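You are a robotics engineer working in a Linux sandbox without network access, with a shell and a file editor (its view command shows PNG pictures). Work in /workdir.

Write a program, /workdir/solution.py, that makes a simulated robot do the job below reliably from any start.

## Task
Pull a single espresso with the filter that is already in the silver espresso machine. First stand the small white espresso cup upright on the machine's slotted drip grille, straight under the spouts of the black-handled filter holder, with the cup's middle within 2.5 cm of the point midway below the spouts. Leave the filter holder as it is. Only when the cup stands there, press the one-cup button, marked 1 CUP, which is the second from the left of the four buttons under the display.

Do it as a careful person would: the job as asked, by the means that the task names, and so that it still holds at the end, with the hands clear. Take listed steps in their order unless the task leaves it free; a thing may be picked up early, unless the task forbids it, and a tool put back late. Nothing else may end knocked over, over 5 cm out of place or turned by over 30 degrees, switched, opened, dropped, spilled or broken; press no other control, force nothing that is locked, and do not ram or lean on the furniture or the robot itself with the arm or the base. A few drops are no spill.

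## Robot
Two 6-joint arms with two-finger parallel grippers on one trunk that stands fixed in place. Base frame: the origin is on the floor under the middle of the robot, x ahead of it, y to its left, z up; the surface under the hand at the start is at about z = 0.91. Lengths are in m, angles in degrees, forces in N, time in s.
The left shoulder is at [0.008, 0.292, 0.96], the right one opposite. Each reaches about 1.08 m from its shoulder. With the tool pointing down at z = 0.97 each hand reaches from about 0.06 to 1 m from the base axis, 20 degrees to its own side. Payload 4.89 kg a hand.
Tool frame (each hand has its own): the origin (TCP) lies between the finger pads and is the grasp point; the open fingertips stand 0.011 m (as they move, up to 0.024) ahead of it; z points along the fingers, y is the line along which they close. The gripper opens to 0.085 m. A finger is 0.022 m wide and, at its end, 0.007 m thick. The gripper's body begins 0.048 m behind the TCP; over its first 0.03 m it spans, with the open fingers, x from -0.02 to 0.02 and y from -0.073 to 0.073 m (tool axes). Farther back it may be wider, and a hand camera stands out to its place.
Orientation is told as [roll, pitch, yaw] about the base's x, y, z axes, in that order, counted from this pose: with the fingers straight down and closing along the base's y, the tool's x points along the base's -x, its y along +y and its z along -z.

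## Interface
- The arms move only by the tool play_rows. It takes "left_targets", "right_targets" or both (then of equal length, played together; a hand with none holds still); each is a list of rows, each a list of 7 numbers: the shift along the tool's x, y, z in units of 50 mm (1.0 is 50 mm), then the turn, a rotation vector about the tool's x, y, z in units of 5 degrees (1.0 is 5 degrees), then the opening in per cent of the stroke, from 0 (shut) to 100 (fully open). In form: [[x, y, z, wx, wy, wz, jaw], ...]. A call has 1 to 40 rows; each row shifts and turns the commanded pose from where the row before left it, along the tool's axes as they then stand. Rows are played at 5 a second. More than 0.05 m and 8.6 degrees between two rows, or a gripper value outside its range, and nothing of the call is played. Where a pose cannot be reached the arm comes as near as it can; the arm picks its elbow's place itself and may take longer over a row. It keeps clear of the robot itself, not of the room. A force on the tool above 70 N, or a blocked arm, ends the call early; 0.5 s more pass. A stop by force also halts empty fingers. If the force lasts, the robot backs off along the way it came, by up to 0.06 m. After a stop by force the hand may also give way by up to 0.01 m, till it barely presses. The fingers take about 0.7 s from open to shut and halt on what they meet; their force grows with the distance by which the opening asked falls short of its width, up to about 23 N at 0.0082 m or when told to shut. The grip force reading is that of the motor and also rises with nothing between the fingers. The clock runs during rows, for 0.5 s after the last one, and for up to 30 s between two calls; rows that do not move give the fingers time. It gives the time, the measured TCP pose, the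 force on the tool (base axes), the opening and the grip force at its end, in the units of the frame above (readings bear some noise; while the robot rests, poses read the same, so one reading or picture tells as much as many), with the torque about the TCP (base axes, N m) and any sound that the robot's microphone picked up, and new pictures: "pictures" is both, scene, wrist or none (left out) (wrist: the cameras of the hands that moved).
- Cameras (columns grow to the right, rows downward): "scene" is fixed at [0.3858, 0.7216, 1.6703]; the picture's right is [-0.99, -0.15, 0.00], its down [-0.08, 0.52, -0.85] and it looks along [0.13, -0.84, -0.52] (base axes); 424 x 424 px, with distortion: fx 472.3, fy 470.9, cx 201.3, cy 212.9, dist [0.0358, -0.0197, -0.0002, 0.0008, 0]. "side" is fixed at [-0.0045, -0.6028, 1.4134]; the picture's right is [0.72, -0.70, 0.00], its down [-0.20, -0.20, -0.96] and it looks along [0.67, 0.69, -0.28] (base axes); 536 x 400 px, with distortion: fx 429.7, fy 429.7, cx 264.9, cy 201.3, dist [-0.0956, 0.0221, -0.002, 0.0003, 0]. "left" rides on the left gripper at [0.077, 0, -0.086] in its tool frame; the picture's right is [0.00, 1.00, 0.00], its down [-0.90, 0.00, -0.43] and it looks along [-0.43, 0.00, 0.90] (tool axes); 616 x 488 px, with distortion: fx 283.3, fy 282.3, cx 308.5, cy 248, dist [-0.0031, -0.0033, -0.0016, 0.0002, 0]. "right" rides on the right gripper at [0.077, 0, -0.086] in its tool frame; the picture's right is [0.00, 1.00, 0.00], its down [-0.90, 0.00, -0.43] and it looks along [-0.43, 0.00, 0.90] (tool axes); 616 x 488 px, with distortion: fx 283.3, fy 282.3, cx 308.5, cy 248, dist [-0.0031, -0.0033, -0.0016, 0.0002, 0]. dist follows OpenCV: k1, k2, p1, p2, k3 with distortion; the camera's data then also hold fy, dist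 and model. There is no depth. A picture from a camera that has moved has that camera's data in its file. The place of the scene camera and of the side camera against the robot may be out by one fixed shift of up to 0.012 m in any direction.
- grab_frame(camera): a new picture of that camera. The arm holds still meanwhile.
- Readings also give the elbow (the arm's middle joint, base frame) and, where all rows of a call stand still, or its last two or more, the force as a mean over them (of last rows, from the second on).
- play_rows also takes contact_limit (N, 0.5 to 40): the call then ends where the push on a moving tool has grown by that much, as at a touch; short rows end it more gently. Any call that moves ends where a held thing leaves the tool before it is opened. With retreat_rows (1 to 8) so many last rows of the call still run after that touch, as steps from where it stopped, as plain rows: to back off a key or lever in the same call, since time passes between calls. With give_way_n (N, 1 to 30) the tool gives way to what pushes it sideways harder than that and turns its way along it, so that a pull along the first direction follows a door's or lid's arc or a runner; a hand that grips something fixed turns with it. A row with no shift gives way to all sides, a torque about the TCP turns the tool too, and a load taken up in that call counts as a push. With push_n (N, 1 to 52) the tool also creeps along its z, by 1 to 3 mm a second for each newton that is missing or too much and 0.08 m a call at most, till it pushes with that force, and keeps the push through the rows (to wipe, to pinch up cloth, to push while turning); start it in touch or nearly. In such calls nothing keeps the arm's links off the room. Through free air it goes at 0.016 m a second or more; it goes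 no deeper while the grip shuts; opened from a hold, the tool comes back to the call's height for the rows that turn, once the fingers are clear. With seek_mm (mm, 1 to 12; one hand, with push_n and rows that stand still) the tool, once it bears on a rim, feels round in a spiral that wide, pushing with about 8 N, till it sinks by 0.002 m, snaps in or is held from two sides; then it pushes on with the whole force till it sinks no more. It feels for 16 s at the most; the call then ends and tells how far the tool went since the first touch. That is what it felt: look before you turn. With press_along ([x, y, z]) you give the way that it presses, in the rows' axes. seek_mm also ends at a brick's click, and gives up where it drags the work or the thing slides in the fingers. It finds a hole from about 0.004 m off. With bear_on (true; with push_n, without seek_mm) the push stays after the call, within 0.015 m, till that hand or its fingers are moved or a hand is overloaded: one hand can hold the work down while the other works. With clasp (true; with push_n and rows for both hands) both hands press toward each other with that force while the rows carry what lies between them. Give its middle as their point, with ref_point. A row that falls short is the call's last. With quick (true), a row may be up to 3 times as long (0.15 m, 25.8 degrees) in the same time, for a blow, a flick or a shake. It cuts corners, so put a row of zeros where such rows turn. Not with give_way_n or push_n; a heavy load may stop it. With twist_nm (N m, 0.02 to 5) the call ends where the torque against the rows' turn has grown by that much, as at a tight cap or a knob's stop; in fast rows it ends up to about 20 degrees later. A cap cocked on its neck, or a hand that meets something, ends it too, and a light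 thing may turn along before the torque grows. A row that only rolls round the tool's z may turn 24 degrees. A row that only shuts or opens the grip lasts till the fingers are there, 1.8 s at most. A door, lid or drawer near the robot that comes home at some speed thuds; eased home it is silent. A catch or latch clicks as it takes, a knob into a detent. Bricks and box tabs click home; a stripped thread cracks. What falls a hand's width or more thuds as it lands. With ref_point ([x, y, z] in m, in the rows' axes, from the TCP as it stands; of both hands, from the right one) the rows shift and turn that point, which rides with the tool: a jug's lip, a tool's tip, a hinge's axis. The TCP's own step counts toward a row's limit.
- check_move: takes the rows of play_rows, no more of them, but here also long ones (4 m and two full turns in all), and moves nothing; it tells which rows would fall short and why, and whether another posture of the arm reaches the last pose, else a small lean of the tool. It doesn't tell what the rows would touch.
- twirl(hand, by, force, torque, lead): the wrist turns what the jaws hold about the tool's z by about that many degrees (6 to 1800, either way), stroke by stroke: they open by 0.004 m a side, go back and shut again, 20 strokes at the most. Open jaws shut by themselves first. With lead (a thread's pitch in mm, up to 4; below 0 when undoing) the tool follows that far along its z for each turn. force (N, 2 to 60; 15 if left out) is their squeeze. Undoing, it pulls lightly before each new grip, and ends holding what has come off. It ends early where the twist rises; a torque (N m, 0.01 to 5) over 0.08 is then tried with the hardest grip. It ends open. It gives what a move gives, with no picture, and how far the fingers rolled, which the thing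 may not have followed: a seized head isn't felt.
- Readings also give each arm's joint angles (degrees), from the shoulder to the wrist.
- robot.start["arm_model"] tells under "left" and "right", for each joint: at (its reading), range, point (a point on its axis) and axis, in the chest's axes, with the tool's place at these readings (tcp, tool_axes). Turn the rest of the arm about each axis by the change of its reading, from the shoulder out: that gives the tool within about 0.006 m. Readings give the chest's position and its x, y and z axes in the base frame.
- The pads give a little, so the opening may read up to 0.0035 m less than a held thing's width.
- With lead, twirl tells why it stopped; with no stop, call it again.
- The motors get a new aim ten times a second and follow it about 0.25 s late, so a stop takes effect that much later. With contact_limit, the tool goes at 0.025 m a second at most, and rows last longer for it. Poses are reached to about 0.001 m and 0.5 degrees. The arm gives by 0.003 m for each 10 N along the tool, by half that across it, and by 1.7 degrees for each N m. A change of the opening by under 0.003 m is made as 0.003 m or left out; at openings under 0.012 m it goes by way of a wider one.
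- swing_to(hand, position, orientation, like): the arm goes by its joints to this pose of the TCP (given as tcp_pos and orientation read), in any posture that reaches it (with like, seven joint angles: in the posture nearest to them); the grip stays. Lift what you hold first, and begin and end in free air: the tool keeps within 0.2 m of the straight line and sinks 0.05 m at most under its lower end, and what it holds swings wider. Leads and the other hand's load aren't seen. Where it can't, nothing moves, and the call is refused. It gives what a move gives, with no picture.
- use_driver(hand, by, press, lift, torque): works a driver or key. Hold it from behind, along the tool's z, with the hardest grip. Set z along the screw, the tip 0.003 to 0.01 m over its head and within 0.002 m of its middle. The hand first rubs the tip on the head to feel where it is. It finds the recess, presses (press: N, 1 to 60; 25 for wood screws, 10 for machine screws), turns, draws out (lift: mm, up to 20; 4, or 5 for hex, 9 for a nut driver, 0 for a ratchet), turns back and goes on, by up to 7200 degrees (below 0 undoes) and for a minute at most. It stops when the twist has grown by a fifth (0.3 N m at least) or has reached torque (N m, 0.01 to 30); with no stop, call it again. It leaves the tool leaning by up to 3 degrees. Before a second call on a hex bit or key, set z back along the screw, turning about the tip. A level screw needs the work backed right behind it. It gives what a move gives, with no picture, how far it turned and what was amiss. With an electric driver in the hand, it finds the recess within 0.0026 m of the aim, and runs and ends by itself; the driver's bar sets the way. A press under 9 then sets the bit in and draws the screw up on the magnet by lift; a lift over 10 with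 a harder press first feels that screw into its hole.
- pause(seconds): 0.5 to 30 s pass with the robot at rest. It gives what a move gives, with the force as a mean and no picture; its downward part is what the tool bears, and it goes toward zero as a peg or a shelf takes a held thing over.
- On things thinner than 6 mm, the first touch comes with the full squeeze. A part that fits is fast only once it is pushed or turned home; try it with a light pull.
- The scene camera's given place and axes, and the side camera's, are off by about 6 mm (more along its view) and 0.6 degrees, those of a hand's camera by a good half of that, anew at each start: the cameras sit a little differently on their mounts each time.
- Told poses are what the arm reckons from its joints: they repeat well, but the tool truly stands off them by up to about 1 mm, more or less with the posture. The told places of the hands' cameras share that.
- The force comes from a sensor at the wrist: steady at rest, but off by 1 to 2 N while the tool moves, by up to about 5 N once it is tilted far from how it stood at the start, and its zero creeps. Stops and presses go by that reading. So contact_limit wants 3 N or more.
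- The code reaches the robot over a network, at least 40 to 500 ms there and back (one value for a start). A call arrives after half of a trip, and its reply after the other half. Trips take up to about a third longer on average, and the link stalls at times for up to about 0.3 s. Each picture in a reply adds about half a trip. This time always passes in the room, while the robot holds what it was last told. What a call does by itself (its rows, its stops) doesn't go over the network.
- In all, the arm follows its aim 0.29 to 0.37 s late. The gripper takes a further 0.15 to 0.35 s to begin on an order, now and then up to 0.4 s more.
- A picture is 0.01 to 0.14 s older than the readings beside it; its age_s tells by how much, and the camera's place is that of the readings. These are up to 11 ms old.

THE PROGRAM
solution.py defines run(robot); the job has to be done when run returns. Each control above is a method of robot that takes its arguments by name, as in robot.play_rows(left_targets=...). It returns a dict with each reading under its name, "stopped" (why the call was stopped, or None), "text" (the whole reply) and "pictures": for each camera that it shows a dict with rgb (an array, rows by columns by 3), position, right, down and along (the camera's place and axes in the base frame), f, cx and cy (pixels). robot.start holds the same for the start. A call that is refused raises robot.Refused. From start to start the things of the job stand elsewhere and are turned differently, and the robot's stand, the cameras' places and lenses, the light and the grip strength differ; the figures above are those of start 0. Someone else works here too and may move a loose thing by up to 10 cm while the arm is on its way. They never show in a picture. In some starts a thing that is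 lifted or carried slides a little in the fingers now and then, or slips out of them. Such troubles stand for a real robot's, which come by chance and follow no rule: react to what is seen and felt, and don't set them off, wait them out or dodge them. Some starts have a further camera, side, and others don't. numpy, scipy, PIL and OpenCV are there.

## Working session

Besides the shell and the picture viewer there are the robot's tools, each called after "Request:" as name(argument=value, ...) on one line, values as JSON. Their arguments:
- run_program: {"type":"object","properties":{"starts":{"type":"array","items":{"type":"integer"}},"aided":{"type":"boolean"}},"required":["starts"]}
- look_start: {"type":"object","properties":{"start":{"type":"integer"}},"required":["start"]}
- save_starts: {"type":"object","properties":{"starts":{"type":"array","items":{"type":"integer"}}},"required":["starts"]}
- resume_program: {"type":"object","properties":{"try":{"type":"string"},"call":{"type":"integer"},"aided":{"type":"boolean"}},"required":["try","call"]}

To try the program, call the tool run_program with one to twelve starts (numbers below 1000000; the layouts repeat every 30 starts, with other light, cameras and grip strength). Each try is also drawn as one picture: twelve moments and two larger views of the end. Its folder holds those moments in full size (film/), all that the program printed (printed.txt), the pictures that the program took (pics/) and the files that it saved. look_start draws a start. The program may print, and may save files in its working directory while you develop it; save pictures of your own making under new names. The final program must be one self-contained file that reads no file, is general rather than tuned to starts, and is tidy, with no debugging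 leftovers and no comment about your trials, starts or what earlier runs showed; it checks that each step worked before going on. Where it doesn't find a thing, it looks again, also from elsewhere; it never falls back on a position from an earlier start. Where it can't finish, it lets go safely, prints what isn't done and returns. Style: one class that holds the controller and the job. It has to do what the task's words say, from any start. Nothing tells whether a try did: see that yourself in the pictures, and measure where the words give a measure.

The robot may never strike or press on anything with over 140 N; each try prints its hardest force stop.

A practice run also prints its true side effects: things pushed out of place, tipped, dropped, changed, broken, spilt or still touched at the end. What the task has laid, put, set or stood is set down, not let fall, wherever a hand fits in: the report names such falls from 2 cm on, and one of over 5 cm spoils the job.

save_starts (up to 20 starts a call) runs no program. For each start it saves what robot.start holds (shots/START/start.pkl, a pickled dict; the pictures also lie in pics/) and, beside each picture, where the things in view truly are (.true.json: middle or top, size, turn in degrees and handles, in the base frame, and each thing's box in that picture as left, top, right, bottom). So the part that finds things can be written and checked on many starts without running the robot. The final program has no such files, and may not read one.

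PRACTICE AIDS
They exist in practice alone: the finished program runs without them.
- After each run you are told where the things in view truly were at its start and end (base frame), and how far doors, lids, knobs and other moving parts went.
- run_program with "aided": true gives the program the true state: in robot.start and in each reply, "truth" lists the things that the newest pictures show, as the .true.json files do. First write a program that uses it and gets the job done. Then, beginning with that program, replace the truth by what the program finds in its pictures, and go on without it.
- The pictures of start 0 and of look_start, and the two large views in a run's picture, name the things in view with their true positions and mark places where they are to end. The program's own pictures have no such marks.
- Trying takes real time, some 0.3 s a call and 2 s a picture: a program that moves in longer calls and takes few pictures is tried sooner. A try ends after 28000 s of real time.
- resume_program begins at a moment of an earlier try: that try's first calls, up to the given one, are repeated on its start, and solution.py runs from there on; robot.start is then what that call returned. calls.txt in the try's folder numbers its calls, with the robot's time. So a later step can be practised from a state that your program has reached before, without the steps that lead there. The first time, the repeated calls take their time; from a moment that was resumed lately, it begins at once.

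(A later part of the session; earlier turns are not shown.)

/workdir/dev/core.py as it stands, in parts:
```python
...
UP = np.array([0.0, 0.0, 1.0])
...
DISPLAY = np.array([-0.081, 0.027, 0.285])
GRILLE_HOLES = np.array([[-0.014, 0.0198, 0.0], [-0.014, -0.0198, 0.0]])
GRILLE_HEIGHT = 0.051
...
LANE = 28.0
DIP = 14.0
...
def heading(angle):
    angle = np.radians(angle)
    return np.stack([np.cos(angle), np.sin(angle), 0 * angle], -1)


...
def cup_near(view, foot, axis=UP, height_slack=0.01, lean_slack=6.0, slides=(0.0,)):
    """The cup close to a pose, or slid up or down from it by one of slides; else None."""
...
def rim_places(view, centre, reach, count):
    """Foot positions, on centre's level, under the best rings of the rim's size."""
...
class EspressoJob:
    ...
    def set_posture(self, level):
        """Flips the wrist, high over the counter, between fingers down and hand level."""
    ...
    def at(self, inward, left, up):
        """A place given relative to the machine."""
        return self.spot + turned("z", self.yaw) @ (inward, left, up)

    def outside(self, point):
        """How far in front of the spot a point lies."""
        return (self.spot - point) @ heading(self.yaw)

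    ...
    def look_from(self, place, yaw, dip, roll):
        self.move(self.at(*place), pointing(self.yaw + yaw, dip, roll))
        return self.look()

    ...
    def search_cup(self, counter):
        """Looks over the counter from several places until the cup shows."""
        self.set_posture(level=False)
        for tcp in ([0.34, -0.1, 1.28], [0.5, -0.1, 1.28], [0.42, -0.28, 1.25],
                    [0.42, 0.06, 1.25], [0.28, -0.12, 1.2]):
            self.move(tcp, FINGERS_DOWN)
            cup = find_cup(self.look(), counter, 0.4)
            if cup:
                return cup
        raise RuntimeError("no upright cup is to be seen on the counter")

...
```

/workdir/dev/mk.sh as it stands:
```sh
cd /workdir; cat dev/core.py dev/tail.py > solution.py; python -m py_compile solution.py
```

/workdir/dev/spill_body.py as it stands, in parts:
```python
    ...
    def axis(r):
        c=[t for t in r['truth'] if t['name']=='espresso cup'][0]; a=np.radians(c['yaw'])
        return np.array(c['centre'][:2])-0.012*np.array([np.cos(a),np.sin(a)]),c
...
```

Request:
run_program(starts=[2,13,22], aided=true)

```text
start 2: the program ran to its end; ended at 233 s after 140 calls; force stops 0; side effects: none; picture: runs/012_start2/film.png
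truly, at the start (base frame, m): espresso cup middle [0.327, -0.206, 0.938], turned -112.0 degrees; brewing spot top [0.837, 0.0, 0.961], turned -90.0 degrees; one-cup button middle [0.757, 0.017, 1.202], slid to -0.0 (shut 0.0, open 0.002); power button middle [0.757, 0.051, 1.202], slid to -0.0 (shut 0.0, open 0.002); grind size dial middle [0.785, 0.138, 1.238], turned to 60.0 degrees (shut 0.0, open 120.0); two-cup button middle [0.757, -0.017, 1.202], slid to -0.0 (shut 0.0, open 0.002); hot water button middle [0.757, -0.051, 1.202], slid to -0.0 (shut 0.0, open 0.002); steam knob middle [0.785, -0.138, 1.228], turned to 0.0 degrees (shut 0.0, open 90.0)
truly, at the end (base frame, m): espresso cup middle [0.845, 0.003, 0.989], turned 28.0 degrees; brewing spot top [0.837, 0.0, 0.961], turned -90.0 degrees; one-cup button middle [0.757, 0.017, 1.202], slid to -0.0 (shut 0.0, open 0.002); two-cup button middle [0.757, -0.017, 1.202], slid to -0.0 (shut 0.0, open 0.002); power button middle [0.757, 0.051, 1.202], slid to -0.0 (shut 0.0, open 0.002); hot water button middle [0.757, -0.051, 1.202], slid to -0.0 (shut 0.0, open 0.002); pressure needle middle [0.756, -0.04, 1.247], turned to 0.0 degrees (shut 0.0, open 240.0); portafilter middle [0.776, 0.018, 1.088], turned -105.0 degrees; grind size dial middle [0.785, 0.138, 1.238], turned to 60.0 degrees (shut 0.0, open 120.0); grind button middle [0.795, 0.138, 1.185], slid to -0.0 (shut 0.0, open 0.002); steam knob middle [0.785, -0.138, 1.228], turned to 0.0 degrees (shut 0.0, open 90.0); steam wand middle [0.803, -0.149, 1.093], turned to -0.0 degrees (shut 0.0, open 38.0); yellow microfibre cloth middle [0.623, -0.025, 0.915], its own corners [[0.532, 0.129, 0.916], [0.522, -0.164, 0.924], [0.717, -0.18,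 0.914], [0.724, 0.123, 0.913]], 98% lying open; drip tray middle [0.802, 0.0, 0.939], turned -90.0 degrees; drip grille middle [0.816, 0.0, 0.957], turned -90.0 degrees; hopper lid middle [0.91, 0.105, 1.38], turned -90.0 degrees
truly, parts that move: one-cup button slides from 0 (shut) to 2 (open) mm: -0 at the start, -0 to 1.4 on the way, -0 at the end; power button slides from 0 (shut) to 2 (open) mm: -0 at the start, -0 to -0 on the way, -0 at the end; grind size dial turns from 0 (shut) to 120 (open) degrees: 60 at the start, 60 to 60 on the way, 60 at the end; two-cup button slides from 0 (shut) to 2 (open) mm: -0 at the start, -0 to -0 on the way, -0 at the end; hot water button slides from 0 (shut) to 2 (open) mm: -0 at the start, -0 to -0 on the way, -0 at the end; steam knob turns from 0 (shut) to 90 (open) degrees: 0 at the start, 0 to 0 on the way, 0 at the end; steam wand turns from 0 (shut) to 38 (open) degrees: -0 at the start, -0 to -0 on the way, -0 at the end; grind button slides from 0 (shut) to 2 (open) mm: -0 at the start, -0 to -0 on the way, -0 at the end
Done: the cup stands under the spouts and one espresso is pulled.
poor turn poor bring place bring centre t 232.1

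start 13: the program ran to its end; ended at 117 s after 87 calls; force stops 0; side effects: none; picture: runs/012_start13/film.png
truly, at the start (base frame, m): espresso cup middle [0.473, -0.12, 0.938], turned -178.0 degrees; brewing spot top [0.837, 0.0, 0.961], turned -90.0 degrees; one-cup button middle [0.757, 0.017, 1.202], slid to -0.0 (shut 0.0, open 0.002); hot water button middle [0.757, -0.051, 1.202], slid to -0.0 (shut 0.0, open 0.002); power button middle [0.757, 0.051, 1.202], slid to -0.0 (shut 0.0, open 0.002); two-cup button middle [0.757, -0.017, 1.202], slid to -0.0 (shut 0.0, open 0.002); steam knob middle [0.785, -0.138, 1.228], turned to 0.0 degrees (shut 0.0, open 90.0); grind size dial middle [0.785, 0.138, 1.238], turned to 60.0 degrees (shut 0.0, open 120.0)
truly, at the end (base frame, m): espresso cup middle [0.826, -0.006, 0.989], turned -152.0 degrees; brewing spot top [0.837, 0.0, 0.961], turned -90.0 degrees; one-cup button middle [0.757, 0.017, 1.202], slid to -0.0 (shut 0.0, open 0.002); power button middle [0.757, 0.051, 1.202], slid to -0.0 (shut 0.0, open 0.002); two-cup button middle [0.757, -0.017, 1.202], slid to -0.0 (shut 0.0, open 0.002); hot water button middle [0.757, -0.051, 1.202], slid to -0.0 (shut 0.0, open 0.002); pressure needle middle [0.756, -0.04, 1.247], turned to 0.0 degrees (shut 0.0, open 240.0); portafilter middle [0.776, 0.018, 1.088], turned -105.0 degrees; grind size dial middle [0.785, 0.138, 1.238], turned to 60.0 degrees (shut 0.0, open 120.0); grind button middle [0.795, 0.138, 1.185], slid to -0.0 (shut 0.0, open 0.002); steam knob middle [0.785, -0.138, 1.228], turned to 0.0 degrees (shut 0.0, open 90.0); steam wand middle [0.803, -0.149, 1.093], turned to -0.0 degrees (shut 0.0, open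 38.0); yellow microfibre cloth middle [0.623, -0.025, 0.915], its own corners [[0.532, 0.129, 0.916], [0.523, -0.164, 0.925], [0.717, -0.18, 0.914], [0.724, 0.123, 0.913]], 98% lying open; drip tray middle [0.802, 0.0, 0.939], turned -90.0 degrees; drip grille middle [0.816, 0.0, 0.957], turned -90.0 degrees; hopper lid middle [0.91, 0.105, 1.38], turned -90.0 degrees
truly, parts that move: one-cup button slides from 0 (shut) to 2 (open) mm: -0 at the start, -0 to 1.7 on the way, -0 at the end; hot water button slides from 0 (shut) to 2 (open) mm: -0 at the start, -0 to -0 on the way, -0 at the end; power button slides from 0 (shut) to 2 (open) mm: -0 at the start, -0 to -0 on the way, -0 at the end; two-cup button slides from 0 (shut) to 2 (open) mm: -0 at the start, -0 to -0 on the way, -0 at the end; steam knob turns from 0 (shut) to 90 (open) degrees: 0 at the start, 0 to 0 on the way, 0 at the end; grind size dial turns from 0 (shut) to 120 (open) degrees: 60 at the start, 60 to 60 on the way, 60 at the end; steam wand turns from 0 (shut) to 38 (open) degrees: -0 at the start, -0 to -0 on the way, -0 at the end; grind button slides from 0 (shut) to 2 (open) mm: -0 at the start, -0 to -0 on the way, -0 at the end
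Done: the cup stands under the spouts and one espresso is pulled.
place bring centre t 116.3

start 22: the program ran to its end; ended at 182 s after 119 calls; force stops 0; side effects: none; picture: runs/012_start22/film.png
truly, at the start (base frame, m): espresso cup middle [0.229, -0.077, 0.938], turned 97.0 degrees; brewing spot top [0.787, 0.05, 0.961], turned -90.0 degrees; one-cup button middle [0.707, 0.067, 1.202], slid to -0.0 (shut 0.0, open 0.002); power button middle [0.707, 0.101, 1.202], slid to -0.0 (shut 0.0, open 0.002); grind size dial middle [0.735, 0.188, 1.238], turned to 60.0 degrees (shut 0.0, open 120.0); two-cup button middle [0.707, 0.033, 1.202], slid to -0.0 (shut 0.0, open 0.002); hot water button middle [0.707, -0.001, 1.202], slid to -0.0 (shut 0.0, open 0.002); steam knob middle [0.735, -0.088, 1.228], turned to 0.0 degrees (shut 0.0, open 90.0); grind button middle [0.745, 0.188, 1.185], slid to -0.0 (shut 0.0, open 0.002)
truly, at the end (base frame, m): espresso cup middle [0.796, 0.055, 0.989], turned 28.0 degrees; brewing spot top [0.787, 0.05, 0.961], turned -90.0 degrees; one-cup button middle [0.707, 0.067, 1.202], slid to -0.0 (shut 0.0, open 0.002); power button middle [0.707, 0.101, 1.202], slid to -0.0 (shut 0.0, open 0.002); two-cup button middle [0.707, 0.033, 1.202], slid to -0.0 (shut 0.0, open 0.002); hot water button middle [0.707, -0.001, 1.202], slid to -0.0 (shut 0.0, open 0.002); pressure needle middle [0.706, 0.01, 1.247], turned to 0.0 degrees (shut 0.0, open 240.0); portafilter middle [0.726, 0.068, 1.088], turned -105.0 degrees; grind size dial middle [0.735, 0.188, 1.238], turned to 60.0 degrees (shut 0.0, open 120.0); grind button middle [0.745, 0.188, 1.185], slid to -0.0 (shut 0.0, open 0.002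); steam knob middle [0.735, -0.088, 1.228], turned to 0.0 degrees (shut 0.0, open 90.0); steam wand middle [0.753, -0.099, 1.093], turned to -0.0 degrees (shut 0.0, open 38.0); yellow microfibre cloth middle [0.573, 0.025, 0.915], its own corners [[0.482, 0.179, 0.916], [0.473, -0.114, 0.925], [0.667, -0.13, 0.914], [0.674, 0.173, 0.913]], 98% lying open; drip tray middle [0.752, 0.05, 0.939], turned -90.0 degrees; drip grille middle [0.766, 0.05, 0.957], turned -90.0 degrees; hopper lid middle [0.86, 0.155, 1.38], turned -90.0 degrees
truly, parts that move: one-cup button slides from 0 (shut) to 2 (open) mm: -0 at the start, -0 to 1.5 on the way, -0 at the end; power button slides from 0 (shut) to 2 (open) mm: -0 at the start, -0 to -0 on the way, -0 at the end; grind size dial turns from 0 (shut) to 120 (open) degrees: 60 at the start, 60 to 60 on the way, 60 at the end; two-cup button slides from 0 (shut) to 2 (open) mm: -0 at the start, -0 to -0 on the way, -0 at the end; hot water button slides from 0 (shut) to 2 (open) mm: -0 at the start, -0 to -0 on the way, -0 at the end; steam knob turns from 0 (shut) to 90 (open) degrees: 0 at the start, 0 to 0 on the way, 0 at the end; grind button slides from 0 (shut) to 2 (open) mm: -0 at the start, -0 to -0 on the way, -0 at the end; steam wand turns from 0 (shut) to 38 (open) degrees: -0 at the start, -0 to -0 on the way, -0 at the end
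Done: the cup stands under the spouts and one espresso is pulled.
turn place bring centre t 181.6
```

```bash
cd /workdir/dev && cat > ana.py <<'E'
import pickle,sys,glob,numpy as np,cv2
import core
from core import heading,UP
np.set_printoptions(precision=1,suppress=True,linewidth=200)
def load(r):
    D=pickle.load(open(f'/workdir/runs/{r}/log.pkl','rb')); T={t['name']:t for t in D['start'].get('truth',[])}; D['T']=[]
    for n,st,d in D['log']:
        T={**T,**{t['name']:t for t in d.get('truth',[])}}; D['T'].append(T)
    return D
def pic(D,i):
    p=(D['log'][i][2] if i>=0 else D['start'])['pictures']['right']; return {**p,'rgb':cv2.imdecode(p['rgb'],1)}
def cupt(T):
    c=T.get('espresso cup')
    if c is None: return None
    return np.array(c['centre'])-.0106*heading(c['yaw'])-.028*UP,c['yaw'],c['tilt']
def timeline(r,lo=0,hi=999):
    D=load(r); notes={}
    for i,n,x in D['notes']: notes.setdefault(i-1,[]).append((n,x))
    for i,(n,st,d) in enumerate(D['log']):
        if 'right_tcp_pos' in d: last=d
        if not lo<=i<=hi: continue
        ct=cupt(D['T'][i]); o=[]
        if d.get('stopped'): o.append('STOP '+d['stopped'].split(':')[1][:28]+str(d.get('right_wrist_force')))
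        if d.get('heard'): o.append(d['heard'])
        for nm,x in notes.get(i,[]):
            if nm in('cup_near','find_cup'):
                if x is None: o.append(nm+' None')
                else: o.append('%s %.2f foot %s gh %.1f tilt %.1f'%(nm[:5],x.score,x.foot*1000,1000*(last['right_tcp_pos'][2]-x.foot[2]),np.degrees(np.arccos(x.axis[2])))+(' err %s t%s'%((x.foot+.028*x.axis-ct[0]-.028*UP)*1000,ct[2]) if ct else ''))
            elif nm=='find_spot': o.append('spot %s'%(x if x is None else x*1000))
        if o: print(i,'/'.join(s[:9] for s in st[1:] if s not in('reach','look','<listcomp>','w','stand_cup','call')),'w%.1f'%(last['right_width']*1000),' | '.join(o))
if __name__=='__main__': timeline(sys.argv[1],*map(int,sys.argv[2:]))
E
python ana.py 012_start2; python ana.py 012_start13;  python ana.py 012_start22
```

```text
24 measure_s/look_from w85.1 spot [833.3  -1.8 961.5]
27 measure_s/look_from w85.1 spot [834.8  -2.9 961.5]
29 measure_s/withdraw/move w85.1 find_ 0.87 foot [ 330.6 -198.1  908.4] gh 171.0 tilt 0.7 err [-0.  -2.  -1.6] t0
34 turn_cup w85.1 find_ 0.90 foot [ 329.2 -197.   911.8] gh 156.8 tilt 1.2 err [-1.2 -1.   1.8] t0
37 turn_cup/see_again w85.1 cup_n 0.81 foot [ 329.3 -196.6  910.7] gh 102.3 tilt 1.5 err [-1.  -0.7  0.7] t0
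41 turn_cup/grasp/check_hol w60.1 cup_n 0.67 foot [ 327.9 -196.5  910.8] gh 40.6 tilt 1.0 err [-0.5 -0.7  0.8] t0
44 turn_cup/lift/carry/check_hol w60.1 cup_n 0.68 foot [ 326.3 -196.6  935.7] gh 41.0 tilt 1.3 err [-1.8 -1.5 -0.4] t0
47 turn_cup/carry/check_hol w60.1 cup_n 0.77 foot [ 389.9 -114.   935.7] gh 41.8 tilt 0.9 err [ 0.5 -1.8 -0.3] t0
50 turn_cup/carry/check_hol w59.2 cup_n 0.71 foot [447.5 -33.4 948. ] gh 30.5 tilt 3.8 err [-0.5 -1.5  1.9] t4
52 turn_cup/set_down w59.2 STOP  the force on the tool chang[-0.5, 0.3, 1.0]
55 turn_cup/set_down/see_again w85.1 cup_n 0.77 foot [447.2 -33.5 911.2] gh 31.6 tilt 0.4 err [-0.6 -1.3  1.2] t0
59 turn_cup w85.1 find_ 0.93 foot [447.1 -33.5 910.8] gh 189.4 tilt 0.4 err [-0.6 -1.7  0.8] t0
64 bring_cup/see_again w85.1 cup_n 0.86 foot [448.7 -33.  910. ] gh 100.3 tilt 1.1 err [ 0.5 -1.  -0. ] t0
67 bring_cup/see_again w85.1 cup_n 0.83 foot [447.3 -33.  910.8] gh 42.6 tilt 0.6 err [-0.6 -1.1  0.8] t0
71 bring_cup/grasp_fro/grasp/check_hol w60.1 cup_n 0.86 foot [447.3 -33.9 910.8] gh 42.6 tilt 1.1 err [-0.7 -1.6  0.8] t0
74 bring_cup/lift/carry/check_hol w60.1 cup_n 0.85 foot [447.2 -33.6 936.2] gh 43.0 tilt 1.0 err [-0.8 -1.6  0.2] t0
77 bring_cup/carry/check_hol w59.6 cup_n 0.87 foot [531.1 -76.2 939.4] gh 40.2 tilt 0.8 err [-1.3 -0.9  1.4] t1
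80 bring_cup/carry/check_hol w58.1 cup_n 0.87 foot [ 614.5 -118.7  948.6] gh 28.1 tilt 4.9 err [-1.1 -1.5  2.5] t5
81 bring_cup/set_down w58.1 STOP  the force on the tool chang[-0.4, 0.0, 3.8]
84 bring_cup/set_down/see_again w85.1 cup_n 0.89 foot [ 614.3 -118.9  915.5] gh 28.6 tilt 1.2 err [-0.9 -1.5  1.5] t1
88 bring_cup/see_again w85.1 cup_n 0.87 foot [ 614.4 -118.8  916.3] gh 99.0 tilt 0.9 err [-1.  -1.5  2.3] t1
91 bring_cup/see_again w85.1 cup_n 0.91 foot [ 615.1 -118.4  915.3] gh 44.1 tilt 0.7 err [-0.3 -1.2  1.3] t1
95 bring_cup/grasp_fro/grasp/check_hol w60.1 cup_n 0.88 foot [ 615.5 -118.7  915.1] gh 43.4 tilt 0.6 err [-0.9 -1.5  1.1] t1
98 bring_cup/lift/carry/check_hol w60.1 cup_n 0.87 foot [ 615.3 -118.6  940.4] gh 43.3 tilt 0.7 err [-1.1 -1.4  1.4] t1
101 bring_cup/carry/check_hol w60.1 cup_n 0.87 foot [ 616.4 -118.5  937.1] gh 43.3 tilt 0.7 err [-0.9 -1.3  1.1] t1
104 bring_cup/carry/check_hol w60.1 cup_n 0.79 foot [679.  -85.4 973.1] gh 43.3 tilt 0.9 err [-0.3 -1.2  1.1] t1
107 bring_cup/carry/check_hol w59.2 cup_n 0.85 foot [765.3 -39.9 978.6] gh 38.6 tilt 2.6 err [-0.5 -1.   1.6] t3
110 bring_cup/place/carry/check_hol w59.2 cup_n 0.61 foot [834.8  -3.  968.5] gh 38.8 tilt 3.0 err [-0.8 -1.1  1.5] t3
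112 bring_cup/place/set_down w59.2 STOP  the force on the tool chang[-0.9, 0.5, 2.2]
115 bring_cup/place/set_down/see_again w85.1 cup_n 0.69 foot [834.5  -3.6 962.2] gh 39.1 tilt 0.6 err [-1.2 -1.3  1.2] t0
118 centre_cu/look_from w85.1 cup_n 0.91 foot [835.6  -3.  961.7] gh 48.0 tilt 0.0 err [-0.1 -1.   0.7] t0
121 centre_cu/look_from w85.1 cup_n 0.86 foot [836.1  -2.6 961.6] gh 54.9 tilt 0.0 err [ 0.4 -0.6  0.6] t0
130  w0.0 STOP  the force on the tool chang[-3.5, 0.0, 1.7] | click
24 measure_s/look_from w85.2 spot [834.1   0.5 962. ]
27 measure_s/look_from w85.2 spot [835.1   0.  962. ]
29 measure_s/withdraw/move w85.2 find_ 0.93 foot [ 484.  -118.4  911.8] gh 168.4 tilt 0.2 err [0.5 1.3 1.8] t0
32 bring_cup/see_again w85.2 cup_n 0.94 foot [ 484.2 -118.2  910.9] gh 100.9 tilt 0.5 err [0.4 1.4 0.9] t0
35 bring_cup/see_again w85.2 cup_n 0.92 foot [ 484.4 -118.   910.6] gh 43.2 tilt 0.6 err [0.5 1.6 0.6] t0
39 bring_cup/grasp_fro/grasp/check_hol w59.6 cup_n 0.89 foot [ 484.3 -117.9  911.1] gh 42.4 tilt 1.1 err [0.4 1.  1.1] t1
42 bring_cup/lift/carry/check_hol w59.6 cup_n 0.88 foot [ 484.4 -117.8  936.6] gh 42.5 tilt 1.2 err [0.4 1.1 0.6] t1
45 bring_cup/carry/check_hol w59.6 cup_n 0.93 foot [ 550.6 -116.9  937.3] gh 42.6 tilt 1.4 err [-0.2  0.8  0.3] t1
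48 bring_cup/carry/check_hol w59.6 cup_n 0.94 foot [ 616.2 -116.6  936.4] gh 42.7 tilt 1.2 err [0.4 1.5 0.4] t1
51 bring_cup/carry/check_hol w59.6 cup_n 0.89 foot [677.6 -83.1 974.2] gh 42.6 tilt 1.2 err [-0.2  1.1  1.2] t1
54 bring_cup/carry/check_hol w59.6 cup_n 0.88 foot [766.7 -37.2 973. ] gh 42.7 tilt 1.2 err [-0.1  1.   1. ] t1
57 bring_cup/place/carry/check_hol w59.6 cup_n 0.66 foot [835.    0.1 969.3] gh 42.6 tilt 1.3 err [0.2 1.4 1.3] t1
59 bring_cup/place/set_down w59.6 STOP  the force on the tool chang[7.1, 2.3, -0.1]
62 bring_cup/place/set_down/see_again w84.8 cup_n 0.69 foot [834.5   0.1 962.2] gh 42.4 tilt 0.4 err [-0.9  1.3  1.2] t0
65 centre_cu/look_from w84.8 cup_n 0.90 foot [835.1   0.4 962.1] gh 48.4 tilt 0.0 err [-0.3  1.4  1.1] t0
68 centre_cu/look_from w84.8 cup_n 0.87 foot [835.9   0.7 962.1] gh 54.7 tilt 0.0 err [0.6 1.7 1.1] t0
77  w0.0 STOP  the force on the tool chang[4.0, 1.5, 1.2] | click
24 measure_s/look_from w85.3 spot [781.7  55.4 962.2]
27 measure_s/look_from w85.3 spot [781.8  54.1 962.2]
29 measure_s/withdraw/move w85.3 find_ 0.95 foot [229.8 -90.  910.3] gh 170.1 tilt 0.4 err [-0.7 -2.4  0.3] t0
34 turn_cup w85.3 find_ 0.89 foot [228.2 -88.4 911.8] gh 158.3 tilt 0.9 err [-1.7 -0.7  1.8] t0
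37 turn_cup/see_again w85.3 cup_n 0.95 foot [229.6 -87.6 911. ] gh 100.4 tilt 0.7 err [-1. -0.  1.] t0
41 turn_cup/grasp/check_hol w59.6 cup_n 0.71 foot [228.2 -86.9 910.6] gh 40.7 tilt 0.3 err [-1.9  0.6  0.6] t0
44 turn_cup/lift/carry/check_hol w59.6 cup_n 0.68 foot [228.3 -86.7 936.1] gh 40.8 tilt 0.3 err [-1.8  0.7  0.1] t0
47 turn_cup/carry/check_hol w59.6 cup_n 0.67 foot [315.2 -33.2 936.8] gh 41.1 tilt 0.8 err [-1.3  1.3 -0.2] t0
50 turn_cup/carry/check_hol w59.6 cup_n 0.68 foot [397.1  21.8 937.7] gh 40.0 tilt 0.6 err [-2.5  1.   1.7] t0
52 turn_cup/set_down w59.6 STOP  the force on the tool chang[0.0, 0.1, 0.7]
55 turn_cup/set_down/see_again w85.3 cup_n 0.80 foot [397.8  21.9 911.4] gh 39.9 tilt 0.8 err [-2.1  0.2  1.4] t0
59 turn_cup w85.3 find_ 0.88 foot [398.4  22.1 910.9] gh 189.2 tilt 0.7 err [-1.5  0.   0.9] t0
64 bring_cup/see_again w85.3 cup_n 0.81 foot [396.9  25.2 910. ] gh 100.4 tilt 0.8 err [-3.1  3.1  0. ] t0
67 bring_cup/see_again w84.8 cup_n 0.89 foot [396.2  25.  910.8] gh 42.3 tilt 0.5 err [-3.7  2.9  0.8] t0
71 bring_cup/grasp_fro/grasp/check_hol w59.6 cup_n 0.83 foot [395.6  25.5 910.9] gh 42.4 tilt 0.9 err [-4.3  2.7  0.9] t0
74 bring_cup/lift/carry/check_hol w59.6 cup_n 0.85 foot [396.2  25.7 937.6] gh 42.3 tilt 0.6 err [-3.7  2.8  0.6] t0
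77 bring_cup/carry/check_hol w59.6 cup_n 0.88 foot [480.1 -18.5 937.2] gh 42.2 tilt 0.7 err [-3.9  3.6  1.2] t0
80 bring_cup/carry/check_hol w59.6 cup_n 0.92 foot [563.6 -63.9 936.8] gh 42.3 tilt 0.4 err [-3.1  3.2  1.8] t1
83 bring_cup/carry/check_hol w59.6 cup_n 0.83 foot [626.7 -29.9 974. ] gh 42.3 tilt 0.6 err [-4.1  3.4  1. ] t1
86 bring_cup/carry/check_hol w59.6 cup_n 0.89 foot [713.3  17.9 974.8] gh 42.1 tilt 0.5 err [-3.4  4.2  1.8] t1
89 bring_cup/place/carry/check_hol w59.6 cup_n 0.73 foot [781.   53.9 968.9] gh 42.3 tilt 0.7 err [-4.5  4.2  1.9] t1
91 bring_cup/place/set_down w59.6 STOP  the force on the tool chang[3.3, 1.1, -0.7]
94 bring_cup/place/set_down/see_again w85.3 cup_n 0.71 foot [782.5  54.2 962.3] gh 42.4 tilt 0.6 err [-4.3  4.3  1.3] t0
97 centre_cu/look_from w85.3 cup_n 0.88 foot [782.7  55.4 962.4] gh 48.3 tilt 0.0 err [-3.9  5.4  1.4] t0
100 centre_cu/look_from w85.3 cup_n 0.91 foot [783.4  55.8 962.2] gh 54.6 tilt 0.0 err [-3.3  5.7  1.2] t0
109  w0.0 STOP  the force on the tool chang[1.0, 2.8, -2.3] | click
```

```bash
cd /workdir && python - <<'E'
s=open('dev/core.py').read()
s=s.replace("GRILLE_HOLES = np.array([[-0.014, 0.0198, 0.0], [-0.014, -0.0198, 0.0]])","GRILLE_HOLES = np.array([[-0.0142, 0.0187, -0.002], [-0.0142, -0.0209, -0.002]])")
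s=s.replace('''        """Looks over the counter from several places until the cup shows."""
        self.set_posture(level=False)
''','''        """Looks at the grille and over the counter from several places until the cup shows."""
        if self.level:
            view = self.look_from((-0.25, -0.1, 0.09), LANE - 8, DIP, 0)
            for foot in rim_places(view, self.at(-0.04, -0.02, 0), 0.08, 4):
                cup = cup_near(view, foot, UP, 0.001, 1.0)
                if cup and cup.score > 0.7 and self.outside(cup.foot) < 0.11:
                    cup.handle = self.yaw + LANE
                    return cup
        self.set_posture(level=False)
''')
open('dev/core.py','w').write(s)
E
sh dev/mk.sh
```

```text
(no output)
```

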